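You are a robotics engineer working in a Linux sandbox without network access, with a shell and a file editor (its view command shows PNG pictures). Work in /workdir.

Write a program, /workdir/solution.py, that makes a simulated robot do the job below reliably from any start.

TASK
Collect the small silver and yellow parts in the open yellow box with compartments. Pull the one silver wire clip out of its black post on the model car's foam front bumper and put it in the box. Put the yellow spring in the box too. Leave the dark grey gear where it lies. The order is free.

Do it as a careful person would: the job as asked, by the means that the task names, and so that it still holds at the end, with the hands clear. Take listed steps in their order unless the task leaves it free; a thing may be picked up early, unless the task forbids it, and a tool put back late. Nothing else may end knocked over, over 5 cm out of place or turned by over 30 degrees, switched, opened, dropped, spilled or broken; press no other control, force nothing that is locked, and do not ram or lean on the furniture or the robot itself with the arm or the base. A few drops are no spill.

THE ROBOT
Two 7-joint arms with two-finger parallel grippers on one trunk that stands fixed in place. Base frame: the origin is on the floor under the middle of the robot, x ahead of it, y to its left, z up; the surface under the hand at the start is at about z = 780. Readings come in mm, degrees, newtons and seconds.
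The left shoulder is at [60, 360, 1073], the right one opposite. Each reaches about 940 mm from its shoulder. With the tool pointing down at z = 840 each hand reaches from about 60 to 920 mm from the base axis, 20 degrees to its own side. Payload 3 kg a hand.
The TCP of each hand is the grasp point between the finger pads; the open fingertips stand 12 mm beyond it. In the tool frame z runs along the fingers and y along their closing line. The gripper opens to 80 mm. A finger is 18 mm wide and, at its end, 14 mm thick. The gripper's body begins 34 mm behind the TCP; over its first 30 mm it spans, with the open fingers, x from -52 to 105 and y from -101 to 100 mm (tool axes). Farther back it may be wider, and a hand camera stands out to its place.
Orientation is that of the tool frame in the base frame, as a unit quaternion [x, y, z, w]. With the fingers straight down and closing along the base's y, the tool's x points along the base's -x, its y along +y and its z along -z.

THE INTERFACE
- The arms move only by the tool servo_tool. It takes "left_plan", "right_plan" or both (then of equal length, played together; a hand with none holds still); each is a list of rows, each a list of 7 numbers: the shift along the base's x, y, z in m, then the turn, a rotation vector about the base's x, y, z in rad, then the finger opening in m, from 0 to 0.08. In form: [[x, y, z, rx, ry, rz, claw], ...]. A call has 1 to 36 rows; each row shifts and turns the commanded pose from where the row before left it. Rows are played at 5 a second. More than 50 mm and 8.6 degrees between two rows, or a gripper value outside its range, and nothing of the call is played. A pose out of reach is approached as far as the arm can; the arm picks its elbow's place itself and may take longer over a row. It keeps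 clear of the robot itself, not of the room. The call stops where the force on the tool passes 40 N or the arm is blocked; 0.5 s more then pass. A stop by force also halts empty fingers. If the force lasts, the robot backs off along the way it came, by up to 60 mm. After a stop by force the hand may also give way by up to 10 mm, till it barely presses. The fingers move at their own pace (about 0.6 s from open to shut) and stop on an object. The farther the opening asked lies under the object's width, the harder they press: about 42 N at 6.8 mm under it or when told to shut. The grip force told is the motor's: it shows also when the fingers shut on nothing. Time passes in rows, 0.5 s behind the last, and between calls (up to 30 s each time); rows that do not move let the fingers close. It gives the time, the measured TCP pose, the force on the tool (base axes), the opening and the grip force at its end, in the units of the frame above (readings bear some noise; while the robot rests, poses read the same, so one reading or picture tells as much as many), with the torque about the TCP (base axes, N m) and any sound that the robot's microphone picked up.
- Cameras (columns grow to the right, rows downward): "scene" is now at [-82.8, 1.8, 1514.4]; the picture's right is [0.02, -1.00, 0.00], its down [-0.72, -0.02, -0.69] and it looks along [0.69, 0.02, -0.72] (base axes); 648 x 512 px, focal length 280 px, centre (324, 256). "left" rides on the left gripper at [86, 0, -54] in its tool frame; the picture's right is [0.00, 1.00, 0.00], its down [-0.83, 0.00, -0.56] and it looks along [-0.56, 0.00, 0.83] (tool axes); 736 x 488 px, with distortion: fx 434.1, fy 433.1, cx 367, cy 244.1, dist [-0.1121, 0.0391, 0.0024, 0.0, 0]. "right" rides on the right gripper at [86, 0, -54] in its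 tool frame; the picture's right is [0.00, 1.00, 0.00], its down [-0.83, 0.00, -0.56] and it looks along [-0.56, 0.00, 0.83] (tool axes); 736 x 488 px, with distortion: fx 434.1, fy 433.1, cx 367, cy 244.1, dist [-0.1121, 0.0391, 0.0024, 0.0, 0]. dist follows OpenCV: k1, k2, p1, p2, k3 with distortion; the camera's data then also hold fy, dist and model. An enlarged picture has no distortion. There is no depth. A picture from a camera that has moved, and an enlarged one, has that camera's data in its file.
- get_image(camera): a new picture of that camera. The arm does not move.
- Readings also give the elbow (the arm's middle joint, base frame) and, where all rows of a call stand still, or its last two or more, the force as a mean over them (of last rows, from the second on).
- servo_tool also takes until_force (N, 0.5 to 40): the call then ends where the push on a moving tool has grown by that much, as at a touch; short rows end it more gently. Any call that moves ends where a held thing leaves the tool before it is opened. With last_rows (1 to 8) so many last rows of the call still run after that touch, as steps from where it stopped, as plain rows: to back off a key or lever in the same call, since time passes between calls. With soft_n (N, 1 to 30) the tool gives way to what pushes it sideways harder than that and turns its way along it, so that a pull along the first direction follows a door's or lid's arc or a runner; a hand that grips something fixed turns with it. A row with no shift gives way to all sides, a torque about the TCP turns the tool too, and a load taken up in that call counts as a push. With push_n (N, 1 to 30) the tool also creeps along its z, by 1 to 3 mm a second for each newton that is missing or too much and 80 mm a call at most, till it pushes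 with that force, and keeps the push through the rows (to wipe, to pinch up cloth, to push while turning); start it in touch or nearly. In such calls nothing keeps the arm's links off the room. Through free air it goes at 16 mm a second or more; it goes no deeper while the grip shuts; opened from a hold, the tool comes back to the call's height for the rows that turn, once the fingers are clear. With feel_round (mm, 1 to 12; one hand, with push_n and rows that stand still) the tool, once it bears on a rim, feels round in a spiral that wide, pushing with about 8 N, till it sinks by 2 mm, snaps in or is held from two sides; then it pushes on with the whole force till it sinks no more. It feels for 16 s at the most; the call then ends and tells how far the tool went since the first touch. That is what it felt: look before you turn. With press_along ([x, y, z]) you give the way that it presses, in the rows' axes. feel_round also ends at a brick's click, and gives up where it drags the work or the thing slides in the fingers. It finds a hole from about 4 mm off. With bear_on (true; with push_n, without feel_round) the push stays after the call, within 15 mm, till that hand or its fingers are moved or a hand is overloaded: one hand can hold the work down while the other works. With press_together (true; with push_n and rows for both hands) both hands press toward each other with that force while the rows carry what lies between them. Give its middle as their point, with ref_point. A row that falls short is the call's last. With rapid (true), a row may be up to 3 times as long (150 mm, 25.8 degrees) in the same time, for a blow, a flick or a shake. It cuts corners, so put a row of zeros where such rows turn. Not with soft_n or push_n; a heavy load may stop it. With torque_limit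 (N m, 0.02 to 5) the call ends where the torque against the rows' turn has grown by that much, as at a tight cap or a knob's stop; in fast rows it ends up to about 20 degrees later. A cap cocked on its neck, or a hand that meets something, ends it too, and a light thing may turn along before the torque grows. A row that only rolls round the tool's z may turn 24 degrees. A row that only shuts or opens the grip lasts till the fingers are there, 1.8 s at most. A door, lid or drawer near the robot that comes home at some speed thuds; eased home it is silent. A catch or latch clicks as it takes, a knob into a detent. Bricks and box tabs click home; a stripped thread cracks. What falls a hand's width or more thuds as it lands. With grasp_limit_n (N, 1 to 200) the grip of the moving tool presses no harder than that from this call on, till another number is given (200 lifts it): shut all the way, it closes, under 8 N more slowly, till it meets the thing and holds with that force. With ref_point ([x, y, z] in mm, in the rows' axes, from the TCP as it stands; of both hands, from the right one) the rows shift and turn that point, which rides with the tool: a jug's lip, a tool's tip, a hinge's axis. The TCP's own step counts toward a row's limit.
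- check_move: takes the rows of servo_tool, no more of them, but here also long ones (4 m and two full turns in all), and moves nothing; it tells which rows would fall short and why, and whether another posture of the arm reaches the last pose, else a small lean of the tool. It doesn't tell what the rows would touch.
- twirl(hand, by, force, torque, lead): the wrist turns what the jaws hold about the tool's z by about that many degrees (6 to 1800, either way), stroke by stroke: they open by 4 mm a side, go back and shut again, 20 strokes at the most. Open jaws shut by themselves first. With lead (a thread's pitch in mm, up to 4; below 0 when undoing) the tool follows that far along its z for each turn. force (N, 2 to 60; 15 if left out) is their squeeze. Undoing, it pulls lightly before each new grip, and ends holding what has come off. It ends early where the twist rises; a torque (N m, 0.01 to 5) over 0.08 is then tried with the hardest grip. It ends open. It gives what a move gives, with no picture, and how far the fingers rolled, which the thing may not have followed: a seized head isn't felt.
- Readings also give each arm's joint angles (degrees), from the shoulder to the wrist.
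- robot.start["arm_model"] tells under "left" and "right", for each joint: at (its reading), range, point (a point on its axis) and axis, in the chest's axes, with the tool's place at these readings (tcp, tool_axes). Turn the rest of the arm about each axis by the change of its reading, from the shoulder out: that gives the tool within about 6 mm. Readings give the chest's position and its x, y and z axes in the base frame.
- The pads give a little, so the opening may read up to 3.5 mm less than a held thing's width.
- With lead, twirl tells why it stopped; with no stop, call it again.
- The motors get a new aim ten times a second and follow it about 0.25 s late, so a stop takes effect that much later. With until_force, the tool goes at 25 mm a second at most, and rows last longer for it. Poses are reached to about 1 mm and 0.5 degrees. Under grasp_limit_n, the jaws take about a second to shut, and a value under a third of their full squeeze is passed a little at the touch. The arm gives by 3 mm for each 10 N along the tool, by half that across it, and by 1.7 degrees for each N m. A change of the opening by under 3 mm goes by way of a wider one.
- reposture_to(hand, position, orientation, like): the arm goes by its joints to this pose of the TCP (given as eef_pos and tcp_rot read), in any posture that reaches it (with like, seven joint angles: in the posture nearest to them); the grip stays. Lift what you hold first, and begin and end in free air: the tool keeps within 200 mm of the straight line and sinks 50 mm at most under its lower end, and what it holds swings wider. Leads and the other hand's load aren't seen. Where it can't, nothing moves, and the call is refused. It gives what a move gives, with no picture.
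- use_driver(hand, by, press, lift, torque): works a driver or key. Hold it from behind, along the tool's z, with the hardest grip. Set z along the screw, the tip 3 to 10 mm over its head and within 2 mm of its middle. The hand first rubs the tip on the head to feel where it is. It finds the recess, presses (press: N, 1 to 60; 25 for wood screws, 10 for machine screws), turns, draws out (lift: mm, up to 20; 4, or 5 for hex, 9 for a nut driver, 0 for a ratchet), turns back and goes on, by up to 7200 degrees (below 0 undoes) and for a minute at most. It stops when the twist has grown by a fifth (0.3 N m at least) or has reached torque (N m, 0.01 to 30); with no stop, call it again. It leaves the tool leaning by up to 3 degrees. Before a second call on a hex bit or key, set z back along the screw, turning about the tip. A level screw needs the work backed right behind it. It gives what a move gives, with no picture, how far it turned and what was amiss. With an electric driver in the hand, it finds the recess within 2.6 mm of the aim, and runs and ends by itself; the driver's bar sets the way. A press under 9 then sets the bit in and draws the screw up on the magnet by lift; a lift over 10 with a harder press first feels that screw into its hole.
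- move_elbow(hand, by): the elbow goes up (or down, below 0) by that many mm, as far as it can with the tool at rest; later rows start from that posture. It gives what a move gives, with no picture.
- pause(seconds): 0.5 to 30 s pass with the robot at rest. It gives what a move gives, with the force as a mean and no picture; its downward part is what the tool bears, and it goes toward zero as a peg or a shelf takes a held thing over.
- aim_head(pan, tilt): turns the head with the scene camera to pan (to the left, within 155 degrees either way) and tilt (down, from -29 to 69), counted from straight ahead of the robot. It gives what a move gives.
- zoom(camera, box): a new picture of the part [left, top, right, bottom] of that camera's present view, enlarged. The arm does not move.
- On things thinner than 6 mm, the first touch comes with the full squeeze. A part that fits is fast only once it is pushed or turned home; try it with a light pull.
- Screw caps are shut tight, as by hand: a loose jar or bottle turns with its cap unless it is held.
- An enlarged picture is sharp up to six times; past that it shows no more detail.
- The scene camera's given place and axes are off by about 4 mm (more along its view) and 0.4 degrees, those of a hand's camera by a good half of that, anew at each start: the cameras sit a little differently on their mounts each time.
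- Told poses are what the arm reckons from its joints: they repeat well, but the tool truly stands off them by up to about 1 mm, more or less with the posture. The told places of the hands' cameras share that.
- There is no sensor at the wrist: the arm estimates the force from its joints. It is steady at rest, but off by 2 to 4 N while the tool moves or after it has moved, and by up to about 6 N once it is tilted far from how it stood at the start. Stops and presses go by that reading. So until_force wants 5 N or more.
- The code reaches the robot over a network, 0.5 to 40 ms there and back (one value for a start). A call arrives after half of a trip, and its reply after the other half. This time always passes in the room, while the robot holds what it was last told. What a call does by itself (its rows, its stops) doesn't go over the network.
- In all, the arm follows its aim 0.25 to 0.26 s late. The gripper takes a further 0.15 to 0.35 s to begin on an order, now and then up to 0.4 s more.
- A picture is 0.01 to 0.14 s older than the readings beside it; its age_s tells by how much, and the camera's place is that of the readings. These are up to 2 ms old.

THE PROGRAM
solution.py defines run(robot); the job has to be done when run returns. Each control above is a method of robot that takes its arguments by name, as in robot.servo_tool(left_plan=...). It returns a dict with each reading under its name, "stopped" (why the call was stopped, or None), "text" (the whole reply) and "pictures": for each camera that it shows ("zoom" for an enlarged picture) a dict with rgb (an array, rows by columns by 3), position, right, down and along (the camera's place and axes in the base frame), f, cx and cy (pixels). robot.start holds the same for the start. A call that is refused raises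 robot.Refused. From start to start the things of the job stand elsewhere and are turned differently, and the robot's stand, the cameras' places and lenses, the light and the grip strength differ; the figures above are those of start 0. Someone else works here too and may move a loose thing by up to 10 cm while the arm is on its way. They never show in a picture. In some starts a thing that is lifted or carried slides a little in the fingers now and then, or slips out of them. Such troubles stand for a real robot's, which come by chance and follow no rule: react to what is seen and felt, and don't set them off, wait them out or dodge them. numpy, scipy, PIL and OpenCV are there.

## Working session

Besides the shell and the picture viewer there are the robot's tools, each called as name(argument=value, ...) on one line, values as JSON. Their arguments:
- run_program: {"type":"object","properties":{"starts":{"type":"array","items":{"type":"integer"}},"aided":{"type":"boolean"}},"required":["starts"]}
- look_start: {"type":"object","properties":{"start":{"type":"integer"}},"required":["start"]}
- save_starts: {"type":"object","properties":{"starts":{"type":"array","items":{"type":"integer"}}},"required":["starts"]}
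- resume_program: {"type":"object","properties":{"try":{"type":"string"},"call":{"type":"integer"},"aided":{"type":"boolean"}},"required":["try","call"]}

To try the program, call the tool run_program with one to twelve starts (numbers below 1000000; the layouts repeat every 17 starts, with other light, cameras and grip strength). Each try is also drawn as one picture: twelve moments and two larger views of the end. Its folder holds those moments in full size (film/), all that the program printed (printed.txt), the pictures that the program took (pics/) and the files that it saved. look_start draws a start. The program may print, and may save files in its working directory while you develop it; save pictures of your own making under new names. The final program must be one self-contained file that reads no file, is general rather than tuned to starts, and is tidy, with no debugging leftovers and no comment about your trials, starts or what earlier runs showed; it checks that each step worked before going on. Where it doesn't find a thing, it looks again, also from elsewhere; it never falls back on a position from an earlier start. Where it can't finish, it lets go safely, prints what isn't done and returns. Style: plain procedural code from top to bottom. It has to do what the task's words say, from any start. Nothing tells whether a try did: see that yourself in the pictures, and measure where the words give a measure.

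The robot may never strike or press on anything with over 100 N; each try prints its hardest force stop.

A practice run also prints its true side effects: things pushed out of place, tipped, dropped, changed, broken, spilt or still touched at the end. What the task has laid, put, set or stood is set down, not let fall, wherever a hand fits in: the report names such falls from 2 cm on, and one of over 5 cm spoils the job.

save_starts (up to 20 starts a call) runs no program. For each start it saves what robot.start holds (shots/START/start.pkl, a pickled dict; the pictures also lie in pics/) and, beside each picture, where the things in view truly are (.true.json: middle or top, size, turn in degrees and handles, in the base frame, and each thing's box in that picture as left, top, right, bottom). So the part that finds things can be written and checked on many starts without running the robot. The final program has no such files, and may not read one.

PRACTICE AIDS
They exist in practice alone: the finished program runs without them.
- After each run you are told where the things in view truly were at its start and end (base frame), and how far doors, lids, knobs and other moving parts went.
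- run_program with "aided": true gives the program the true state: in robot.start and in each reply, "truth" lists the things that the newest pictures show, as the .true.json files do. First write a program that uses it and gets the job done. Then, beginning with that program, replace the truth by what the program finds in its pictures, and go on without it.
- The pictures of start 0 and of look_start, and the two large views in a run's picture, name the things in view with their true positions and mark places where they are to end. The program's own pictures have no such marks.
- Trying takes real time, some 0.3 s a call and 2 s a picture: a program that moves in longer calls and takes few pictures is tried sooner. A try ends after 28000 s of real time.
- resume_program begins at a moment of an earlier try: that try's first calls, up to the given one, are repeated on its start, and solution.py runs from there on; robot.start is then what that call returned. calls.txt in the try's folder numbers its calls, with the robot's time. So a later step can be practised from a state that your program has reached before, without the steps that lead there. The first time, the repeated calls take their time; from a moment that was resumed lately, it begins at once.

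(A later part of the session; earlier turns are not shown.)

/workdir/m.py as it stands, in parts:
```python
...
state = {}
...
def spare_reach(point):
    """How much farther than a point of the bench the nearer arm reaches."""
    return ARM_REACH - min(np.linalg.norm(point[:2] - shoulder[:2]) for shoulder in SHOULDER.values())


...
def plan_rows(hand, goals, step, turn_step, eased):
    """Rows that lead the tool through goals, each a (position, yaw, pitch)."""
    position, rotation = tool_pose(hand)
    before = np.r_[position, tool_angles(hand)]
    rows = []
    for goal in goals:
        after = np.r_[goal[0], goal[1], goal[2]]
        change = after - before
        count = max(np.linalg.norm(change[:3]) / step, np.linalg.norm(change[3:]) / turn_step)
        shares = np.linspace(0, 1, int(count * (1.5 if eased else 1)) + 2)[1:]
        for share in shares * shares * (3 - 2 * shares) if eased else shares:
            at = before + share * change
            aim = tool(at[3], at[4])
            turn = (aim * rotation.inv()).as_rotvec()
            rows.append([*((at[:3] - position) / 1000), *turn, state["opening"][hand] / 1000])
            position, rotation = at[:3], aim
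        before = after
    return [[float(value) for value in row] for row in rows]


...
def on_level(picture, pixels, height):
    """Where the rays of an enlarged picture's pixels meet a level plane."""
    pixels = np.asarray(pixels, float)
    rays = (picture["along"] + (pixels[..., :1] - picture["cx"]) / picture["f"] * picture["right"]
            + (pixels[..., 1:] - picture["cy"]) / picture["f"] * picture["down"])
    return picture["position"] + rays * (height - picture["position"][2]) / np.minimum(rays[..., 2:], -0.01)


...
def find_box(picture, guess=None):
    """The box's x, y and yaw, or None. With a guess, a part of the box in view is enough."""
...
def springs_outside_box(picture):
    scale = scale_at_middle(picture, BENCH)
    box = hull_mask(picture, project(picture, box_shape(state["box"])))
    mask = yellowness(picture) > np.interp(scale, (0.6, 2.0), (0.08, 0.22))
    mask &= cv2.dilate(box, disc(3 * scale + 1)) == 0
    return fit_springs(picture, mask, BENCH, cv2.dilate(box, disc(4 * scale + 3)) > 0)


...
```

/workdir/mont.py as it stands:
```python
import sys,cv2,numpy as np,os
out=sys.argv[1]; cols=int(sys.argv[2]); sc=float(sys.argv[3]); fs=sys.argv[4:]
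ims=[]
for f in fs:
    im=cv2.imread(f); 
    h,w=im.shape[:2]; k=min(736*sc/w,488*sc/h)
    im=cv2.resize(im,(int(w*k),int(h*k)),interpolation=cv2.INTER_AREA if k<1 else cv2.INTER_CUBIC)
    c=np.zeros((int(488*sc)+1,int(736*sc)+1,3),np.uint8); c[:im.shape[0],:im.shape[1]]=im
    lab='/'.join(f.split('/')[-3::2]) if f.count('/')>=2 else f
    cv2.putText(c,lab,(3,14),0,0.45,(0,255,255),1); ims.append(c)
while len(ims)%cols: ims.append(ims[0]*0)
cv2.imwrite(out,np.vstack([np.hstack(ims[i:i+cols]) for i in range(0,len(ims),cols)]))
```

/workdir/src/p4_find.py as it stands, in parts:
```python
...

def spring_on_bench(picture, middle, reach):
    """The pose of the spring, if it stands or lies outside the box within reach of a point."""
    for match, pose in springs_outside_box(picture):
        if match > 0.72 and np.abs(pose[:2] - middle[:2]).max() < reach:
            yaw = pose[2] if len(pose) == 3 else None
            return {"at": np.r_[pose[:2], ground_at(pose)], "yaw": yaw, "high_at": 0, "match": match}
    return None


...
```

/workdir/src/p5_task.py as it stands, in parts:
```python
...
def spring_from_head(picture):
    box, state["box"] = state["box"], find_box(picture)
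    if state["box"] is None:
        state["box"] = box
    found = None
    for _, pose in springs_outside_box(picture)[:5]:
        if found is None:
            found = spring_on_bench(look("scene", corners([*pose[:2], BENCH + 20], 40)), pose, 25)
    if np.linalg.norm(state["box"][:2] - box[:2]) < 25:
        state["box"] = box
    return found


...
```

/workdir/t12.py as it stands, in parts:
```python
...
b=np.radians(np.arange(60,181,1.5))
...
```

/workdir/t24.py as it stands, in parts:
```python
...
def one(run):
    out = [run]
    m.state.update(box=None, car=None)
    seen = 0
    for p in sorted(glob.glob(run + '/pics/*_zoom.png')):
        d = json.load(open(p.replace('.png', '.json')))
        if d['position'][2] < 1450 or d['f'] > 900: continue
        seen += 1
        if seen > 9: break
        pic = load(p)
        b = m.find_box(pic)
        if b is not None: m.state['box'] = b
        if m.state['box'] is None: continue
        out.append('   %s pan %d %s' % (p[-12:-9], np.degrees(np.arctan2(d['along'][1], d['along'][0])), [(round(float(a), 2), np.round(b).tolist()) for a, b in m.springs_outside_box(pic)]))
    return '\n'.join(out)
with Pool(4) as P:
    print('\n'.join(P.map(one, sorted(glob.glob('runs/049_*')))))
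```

```bash
cd /workdir && cat > t25.py <<'EOF'
import json, cv2, numpy as np, m, glob, sys
from multiprocessing import Pool
def load(p):
    d = json.load(open(p.replace('.png', '.json')))
    d = {k: (np.array(v, float) if isinstance(v, list) else v) for k, v in d.items()}
    d['rgb'] = cv2.imread(p)[..., ::-1].copy()
    return d
def one(run):
    out = []
    m.state.update(box=None, car=None)
    for p in sorted(glob.glob(run + '/pics/*_zoom.png'))[:120]:
        d = json.load(open(p.replace('.png', '.json')))
        if d['position'][2] < 1450: continue
        pic = load(p)
        if d['f'] < 900:
            if m.state['box'] is None: m.state['box'] = m.find_box(pic)
            continue
        mid = m.on_level(pic, np.array(pic['rgb'].shape[1::-1]) / 2, 800)
        if m.spare_reach(mid) < -100: continue
        r = [(round(float(a), 2), np.round(b).tolist()) for a, b in m.springs_outside_box(pic) if np.abs(b[:2] - mid[:2]).max() < 25]
        if r: out.append('%s %s' % (p, r))
    return '\n'.join(out)
with Pool(4) as P:
    print('\n'.join(P.map(one, sorted(glob.glob('runs/049_*')))))
EOF
python3 t25.py; python3 mont.py v/right_cand.png 3 0.7 runs/049_start41/pics/11[2-4]_zoom.png runs/049_start45/pics/15[0-2]_zoom.png
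```

```text
runs/049_start41/pics/060_zoom.png [(1.0, [525.0, -156.0])]
runs/049_start41/pics/102_zoom.png [(0.41, [822.0, 508.0, 43.0])]
runs/049_start41/pics/107_zoom.png [(0.28, [811.0, 500.0])]
runs/049_start41/pics/114_zoom.png [(0.68, [677.0, -859.0, -70.0])]
runs/049_start42/pics/122_zoom.png [(1.0, [526.0, -158.0])]
runs/049_start42/pics/155_zoom.png [(1.0, [501.0, -127.0])]
runs/049_start42/pics/196_zoom.png [(0.25, [814.0, 493.0])]
runs/049_start42/pics/204_zoom.png [(0.27, [813.0, 495.0])]
runs/049_start42/pics/209_zoom.png [(0.66, [683.0, -861.0, 85.0])]
runs/049_start43/pics/059_zoom.png [(1.0, [468.0, -114.0])]
runs/049_start43/pics/094_zoom.png [(1.0, [454.0, -25.0, 88.0])]
runs/049_start43/pics/135_zoom.png [(0.25, [757.0, 535.0])]
runs/049_start43/pics/144_zoom.png [(0.31, [758.0, 532.0, 46.0])]
runs/049_start43/pics/149_zoom.png [(0.42, [625.0, -816.0, 80.0])]
runs/049_start44/pics/059_zoom.png [(1.0, [520.0, -209.0])]
runs/049_start44/pics/101_zoom.png [(0.28, [806.0, 441.0])]
runs/049_start44/pics/114_zoom.png [(0.25, [665.0, -902.0, 111.0]), (0.25, [676.0, -889.0, 130.0])]
runs/049_start45/pics/060_zoom.png [(1.0, [522.0, -162.0])]
runs/049_start45/pics/095_zoom.png [(1.0, [507.0, -114.0])]
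runs/049_start45/pics/139_zoom.png [(0.43, [824.0, 504.0, 42.0])]
runs/049_start45/pics/144_zoom.png [(0.29, [816.0, 494.0])]
runs/049_start45/pics/152_zoom.png [(0.68, [677.0, -864.0, 63.0])]
runs/049_start46/pics/176_zoom.png [(1.0, [516.0, -213.0])]
runs/049_start46/pics/217_zoom.png [(0.34, [801.0, 429.0, 43.0])]
runs/049_start46/pics/274_zoom.png [(0.35, [801.0, 428.0, 44.0])]
runs/049_start46/pics/397_zoom.png [(0.35, [801.0, 429.0, 45.0])]
runs/049_start46/pics/557_zoom.png [(0.28, [806.0, 434.0])]
runs/049_start46/pics/605_zoom.png [(0.35, [802.0, 429.0, 43.0])]
runs/049_start46/pics/660_zoom.png [(0.26, [806.0, 433.0])]
runs/049_start46/pics/803_zoom.png [(0.34, [803.0, 430.0, 43.0])]
runs/049_start46/pics/852_zoom.png [(0.32, [802.0, 429.0, 42.0])]
runs/049_start46/pics/901_zoom.png [(0.3, [805.0, 432.0, 42.0])]
runs/049_start47/pics/060_zoom.png [(1.0, [571.0, -153.0])]
runs/049_start47/pics/101_zoom.png [(0.33, [852.0, 492.0, 43.0])]
runs/049_start47/pics/109_zoom.png [(0.33, [849.0, 492.0, 43.0])]
runs/049_start47/pics/115_zoom.png [(0.56, [724.0, -826.0, 91.0])]
runs/049_start48/pics/060_zoom.png [(1.0, [526.0, -107.0])]
runs/049_start48/pics/101_zoom.png [(0.31, [815.0, 549.0, 46.0])]
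runs/049_start48/pics/109_zoom.png [(0.28, [816.0, 551.0])]
runs/049_start48/pics/114_zoom.png [(0.53, [694.0, -812.0, 95.0])]
runs/049_start49/pics/060_zoom.png [(1.0, [520.0, -155.0])]
runs/049_start49/pics/102_zoom.png [(0.31, [803.0, 492.0, 45.0])]
runs/049_start49/pics/110_zoom.png [(0.27, [805.0, 495.0])]
runs/049_start49/pics/115_zoom.png [(0.62, [680.0, -857.0, 89.0])]
runs/049_start50/pics/063_zoom.png [(1.0, [521.0, -208.0])]
runs/049_start50/pics/106_zoom.png [(0.27, [807.0, 443.0])]
runs/049_start50/pics/119_zoom.png [(0.6, [676.0, -904.0, 43.0])]
runs/049_start51/pics/060_zoom.png [(1.0, [464.0, -111.0])]
runs/049_start51/pics/101_zoom.png [(0.25, [748.0, 528.0])]
runs/049_start51/pics/109_zoom.png [(0.27, [747.0, 528.0])]
runs/049_start51/pics/114_zoom.png [(0.54, [617.0, -802.0, 93.0])]
runs/049_start52/pics/059_zoom.png [(1.0, [575.0, -206.0])]
runs/049_start52/pics/102_zoom.png [(0.32, [864.0, 440.0, 40.0])]
runs/049_start52/pics/116_zoom.png [(0.56, [720.0, -910.0, 115.0])]
```

View /workdir/v/right_cand.png

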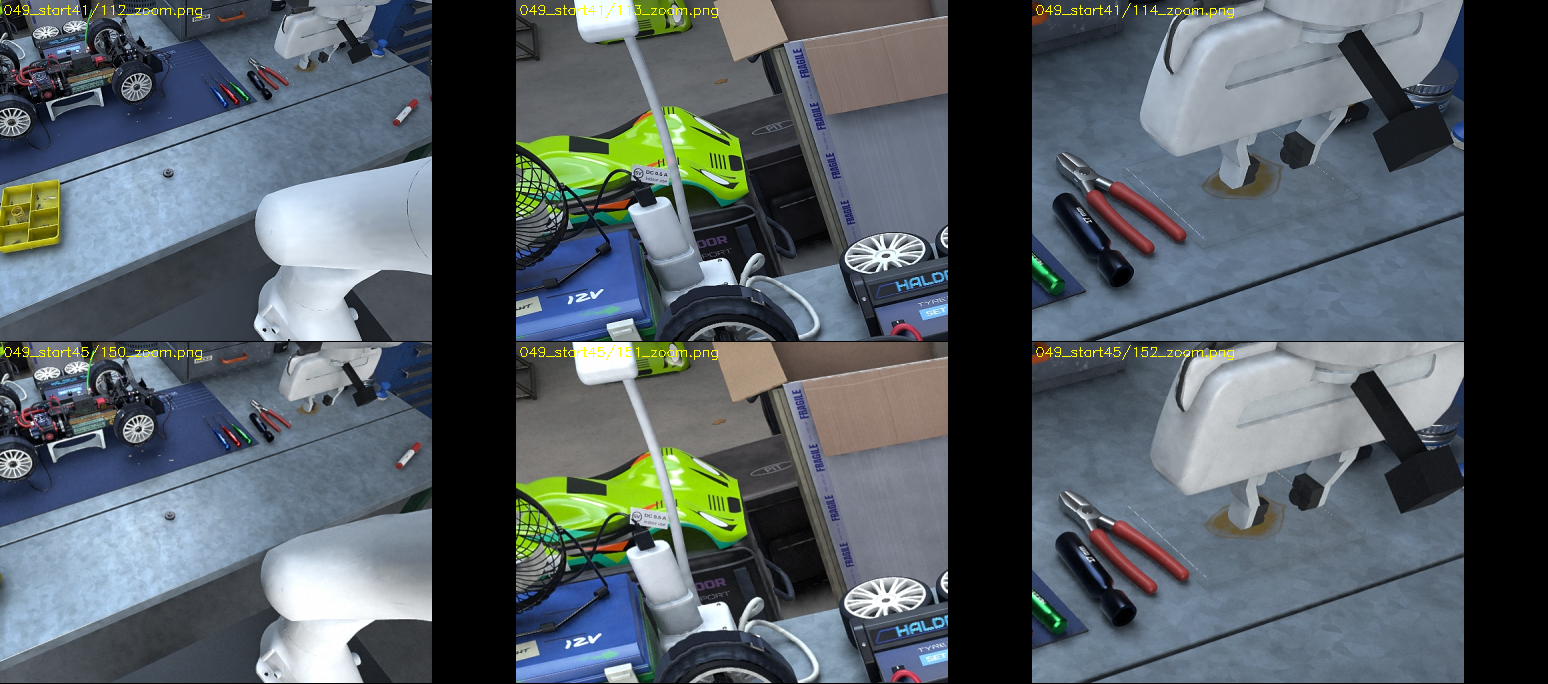

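```bash
cd /workdir && sed -e "s#runs/049_\*#runs/0[234][0-9]_*#" -e "s/if r: out.append/if r and r[0][0] > 0.55: out.append/" t25.py > t26.py && timeout 550 python3 t26.py > t26.out; grep -c . t26.out; grep -o "\[(1.0" t26.out | wc -l; grep . t26.out | grep -v "\[(1.0" | grep -v "\-[89][0-9][0-9]\.0" | head -40; echo; grep . t26.out | grep "\-[89][0-9][0-9]\.0" | sed 's/.*\[(\([0-9.]*\),.*/\1/' | sort -r | head -5
```

```text
66
42

0.68
0.68
0.68
0.68
0.66
```

```bash
cd /workdir && python3 - <<'EOF'
def sub(path, a, b):
    s = open(path).read(); assert s.count(a) == 1, (path, a, s.count(a)); open(path, 'w').write(s.replace(a, b))
sub('src/p4_find.py', 'def spring_on_bench(picture, middle, reach):', 'def spring_on_bench(picture, middle, reach, least_match=0.72):')
sub('src/p4_find.py', 'if match > 0.72 and', 'if match > least_match and')
sub('src/p5_task.py', 'BENCH + 20], 40)), pose, 25)', 'BENCH + 20], 40)), pose, 25, 0.85)')
EOF
./build.sh final; awk 'length>120{print FILENAME": "FNR}' solution.py; md5sum solution.py; diff <(cat src_v7/p*.py) solution.py; cp -r src src_v8
```

```text
0372ca918129d759fe4303fefd3e67b7  solution.py
98a99,103
> def spare_reach(point):
>     """How much farther than a point of the bench the nearer arm reaches."""
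>     return ARM_REACH - min(np.linalg.norm(point[:2] - shoulder[:2]) for shoulder in SHOULDER.values())
> 
> 
573c578
<     """Each patch of a mask that has a spring's size, as (how its outline matches, pose), the best first."""
---
>     """Each patch of a mask near the arms that has a spring's size, as (how its outline matches, pose), best first."""
576c581,582
<     for pixels in patches(closed)[:12]:
---
>     near = [pixels for pixels in patches(closed) if spare_reach(on_level(picture, pixels.mean(0), ground)) > -100]
>     for pixels in near[:12]:
596c602
< def spring_on_bench(picture, middle, reach):
---
> def spring_on_bench(picture, middle, reach, least_match=0.72):
599c605
<         if match > 0.72 and np.abs(pose[:2] - middle[:2]).max() < reach:
---
>         if match > least_match and np.abs(pose[:2] - middle[:2]).max() < reach:
729,730c735
<         stretch = off_points(at, np.array(list(SHOULDER.values())))
<         return min(off_points(at, points), off_box(at), at[0] - 300, ARM_REACH - stretch)
---
>         return min(off_points(at, points), off_box(at), at[0] - 300, spare_reach(at))
1216c1221
<             found = spring_on_bench(look("scene", corners([*pose[:2], BENCH + 20], 40)), pose, 25)
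---
>             found = spring_on_bench(look("scene", corners([*pose[:2], BENCH + 20], 40)), pose, 25, 0.85)
1234,1235c1239,1240
<             if load is not None:
<                 put_in_box(hand, load)
---
>             if load is not None and put_in_box(hand, load) and seen_in_box(spring_in_box):
>                 return True
```

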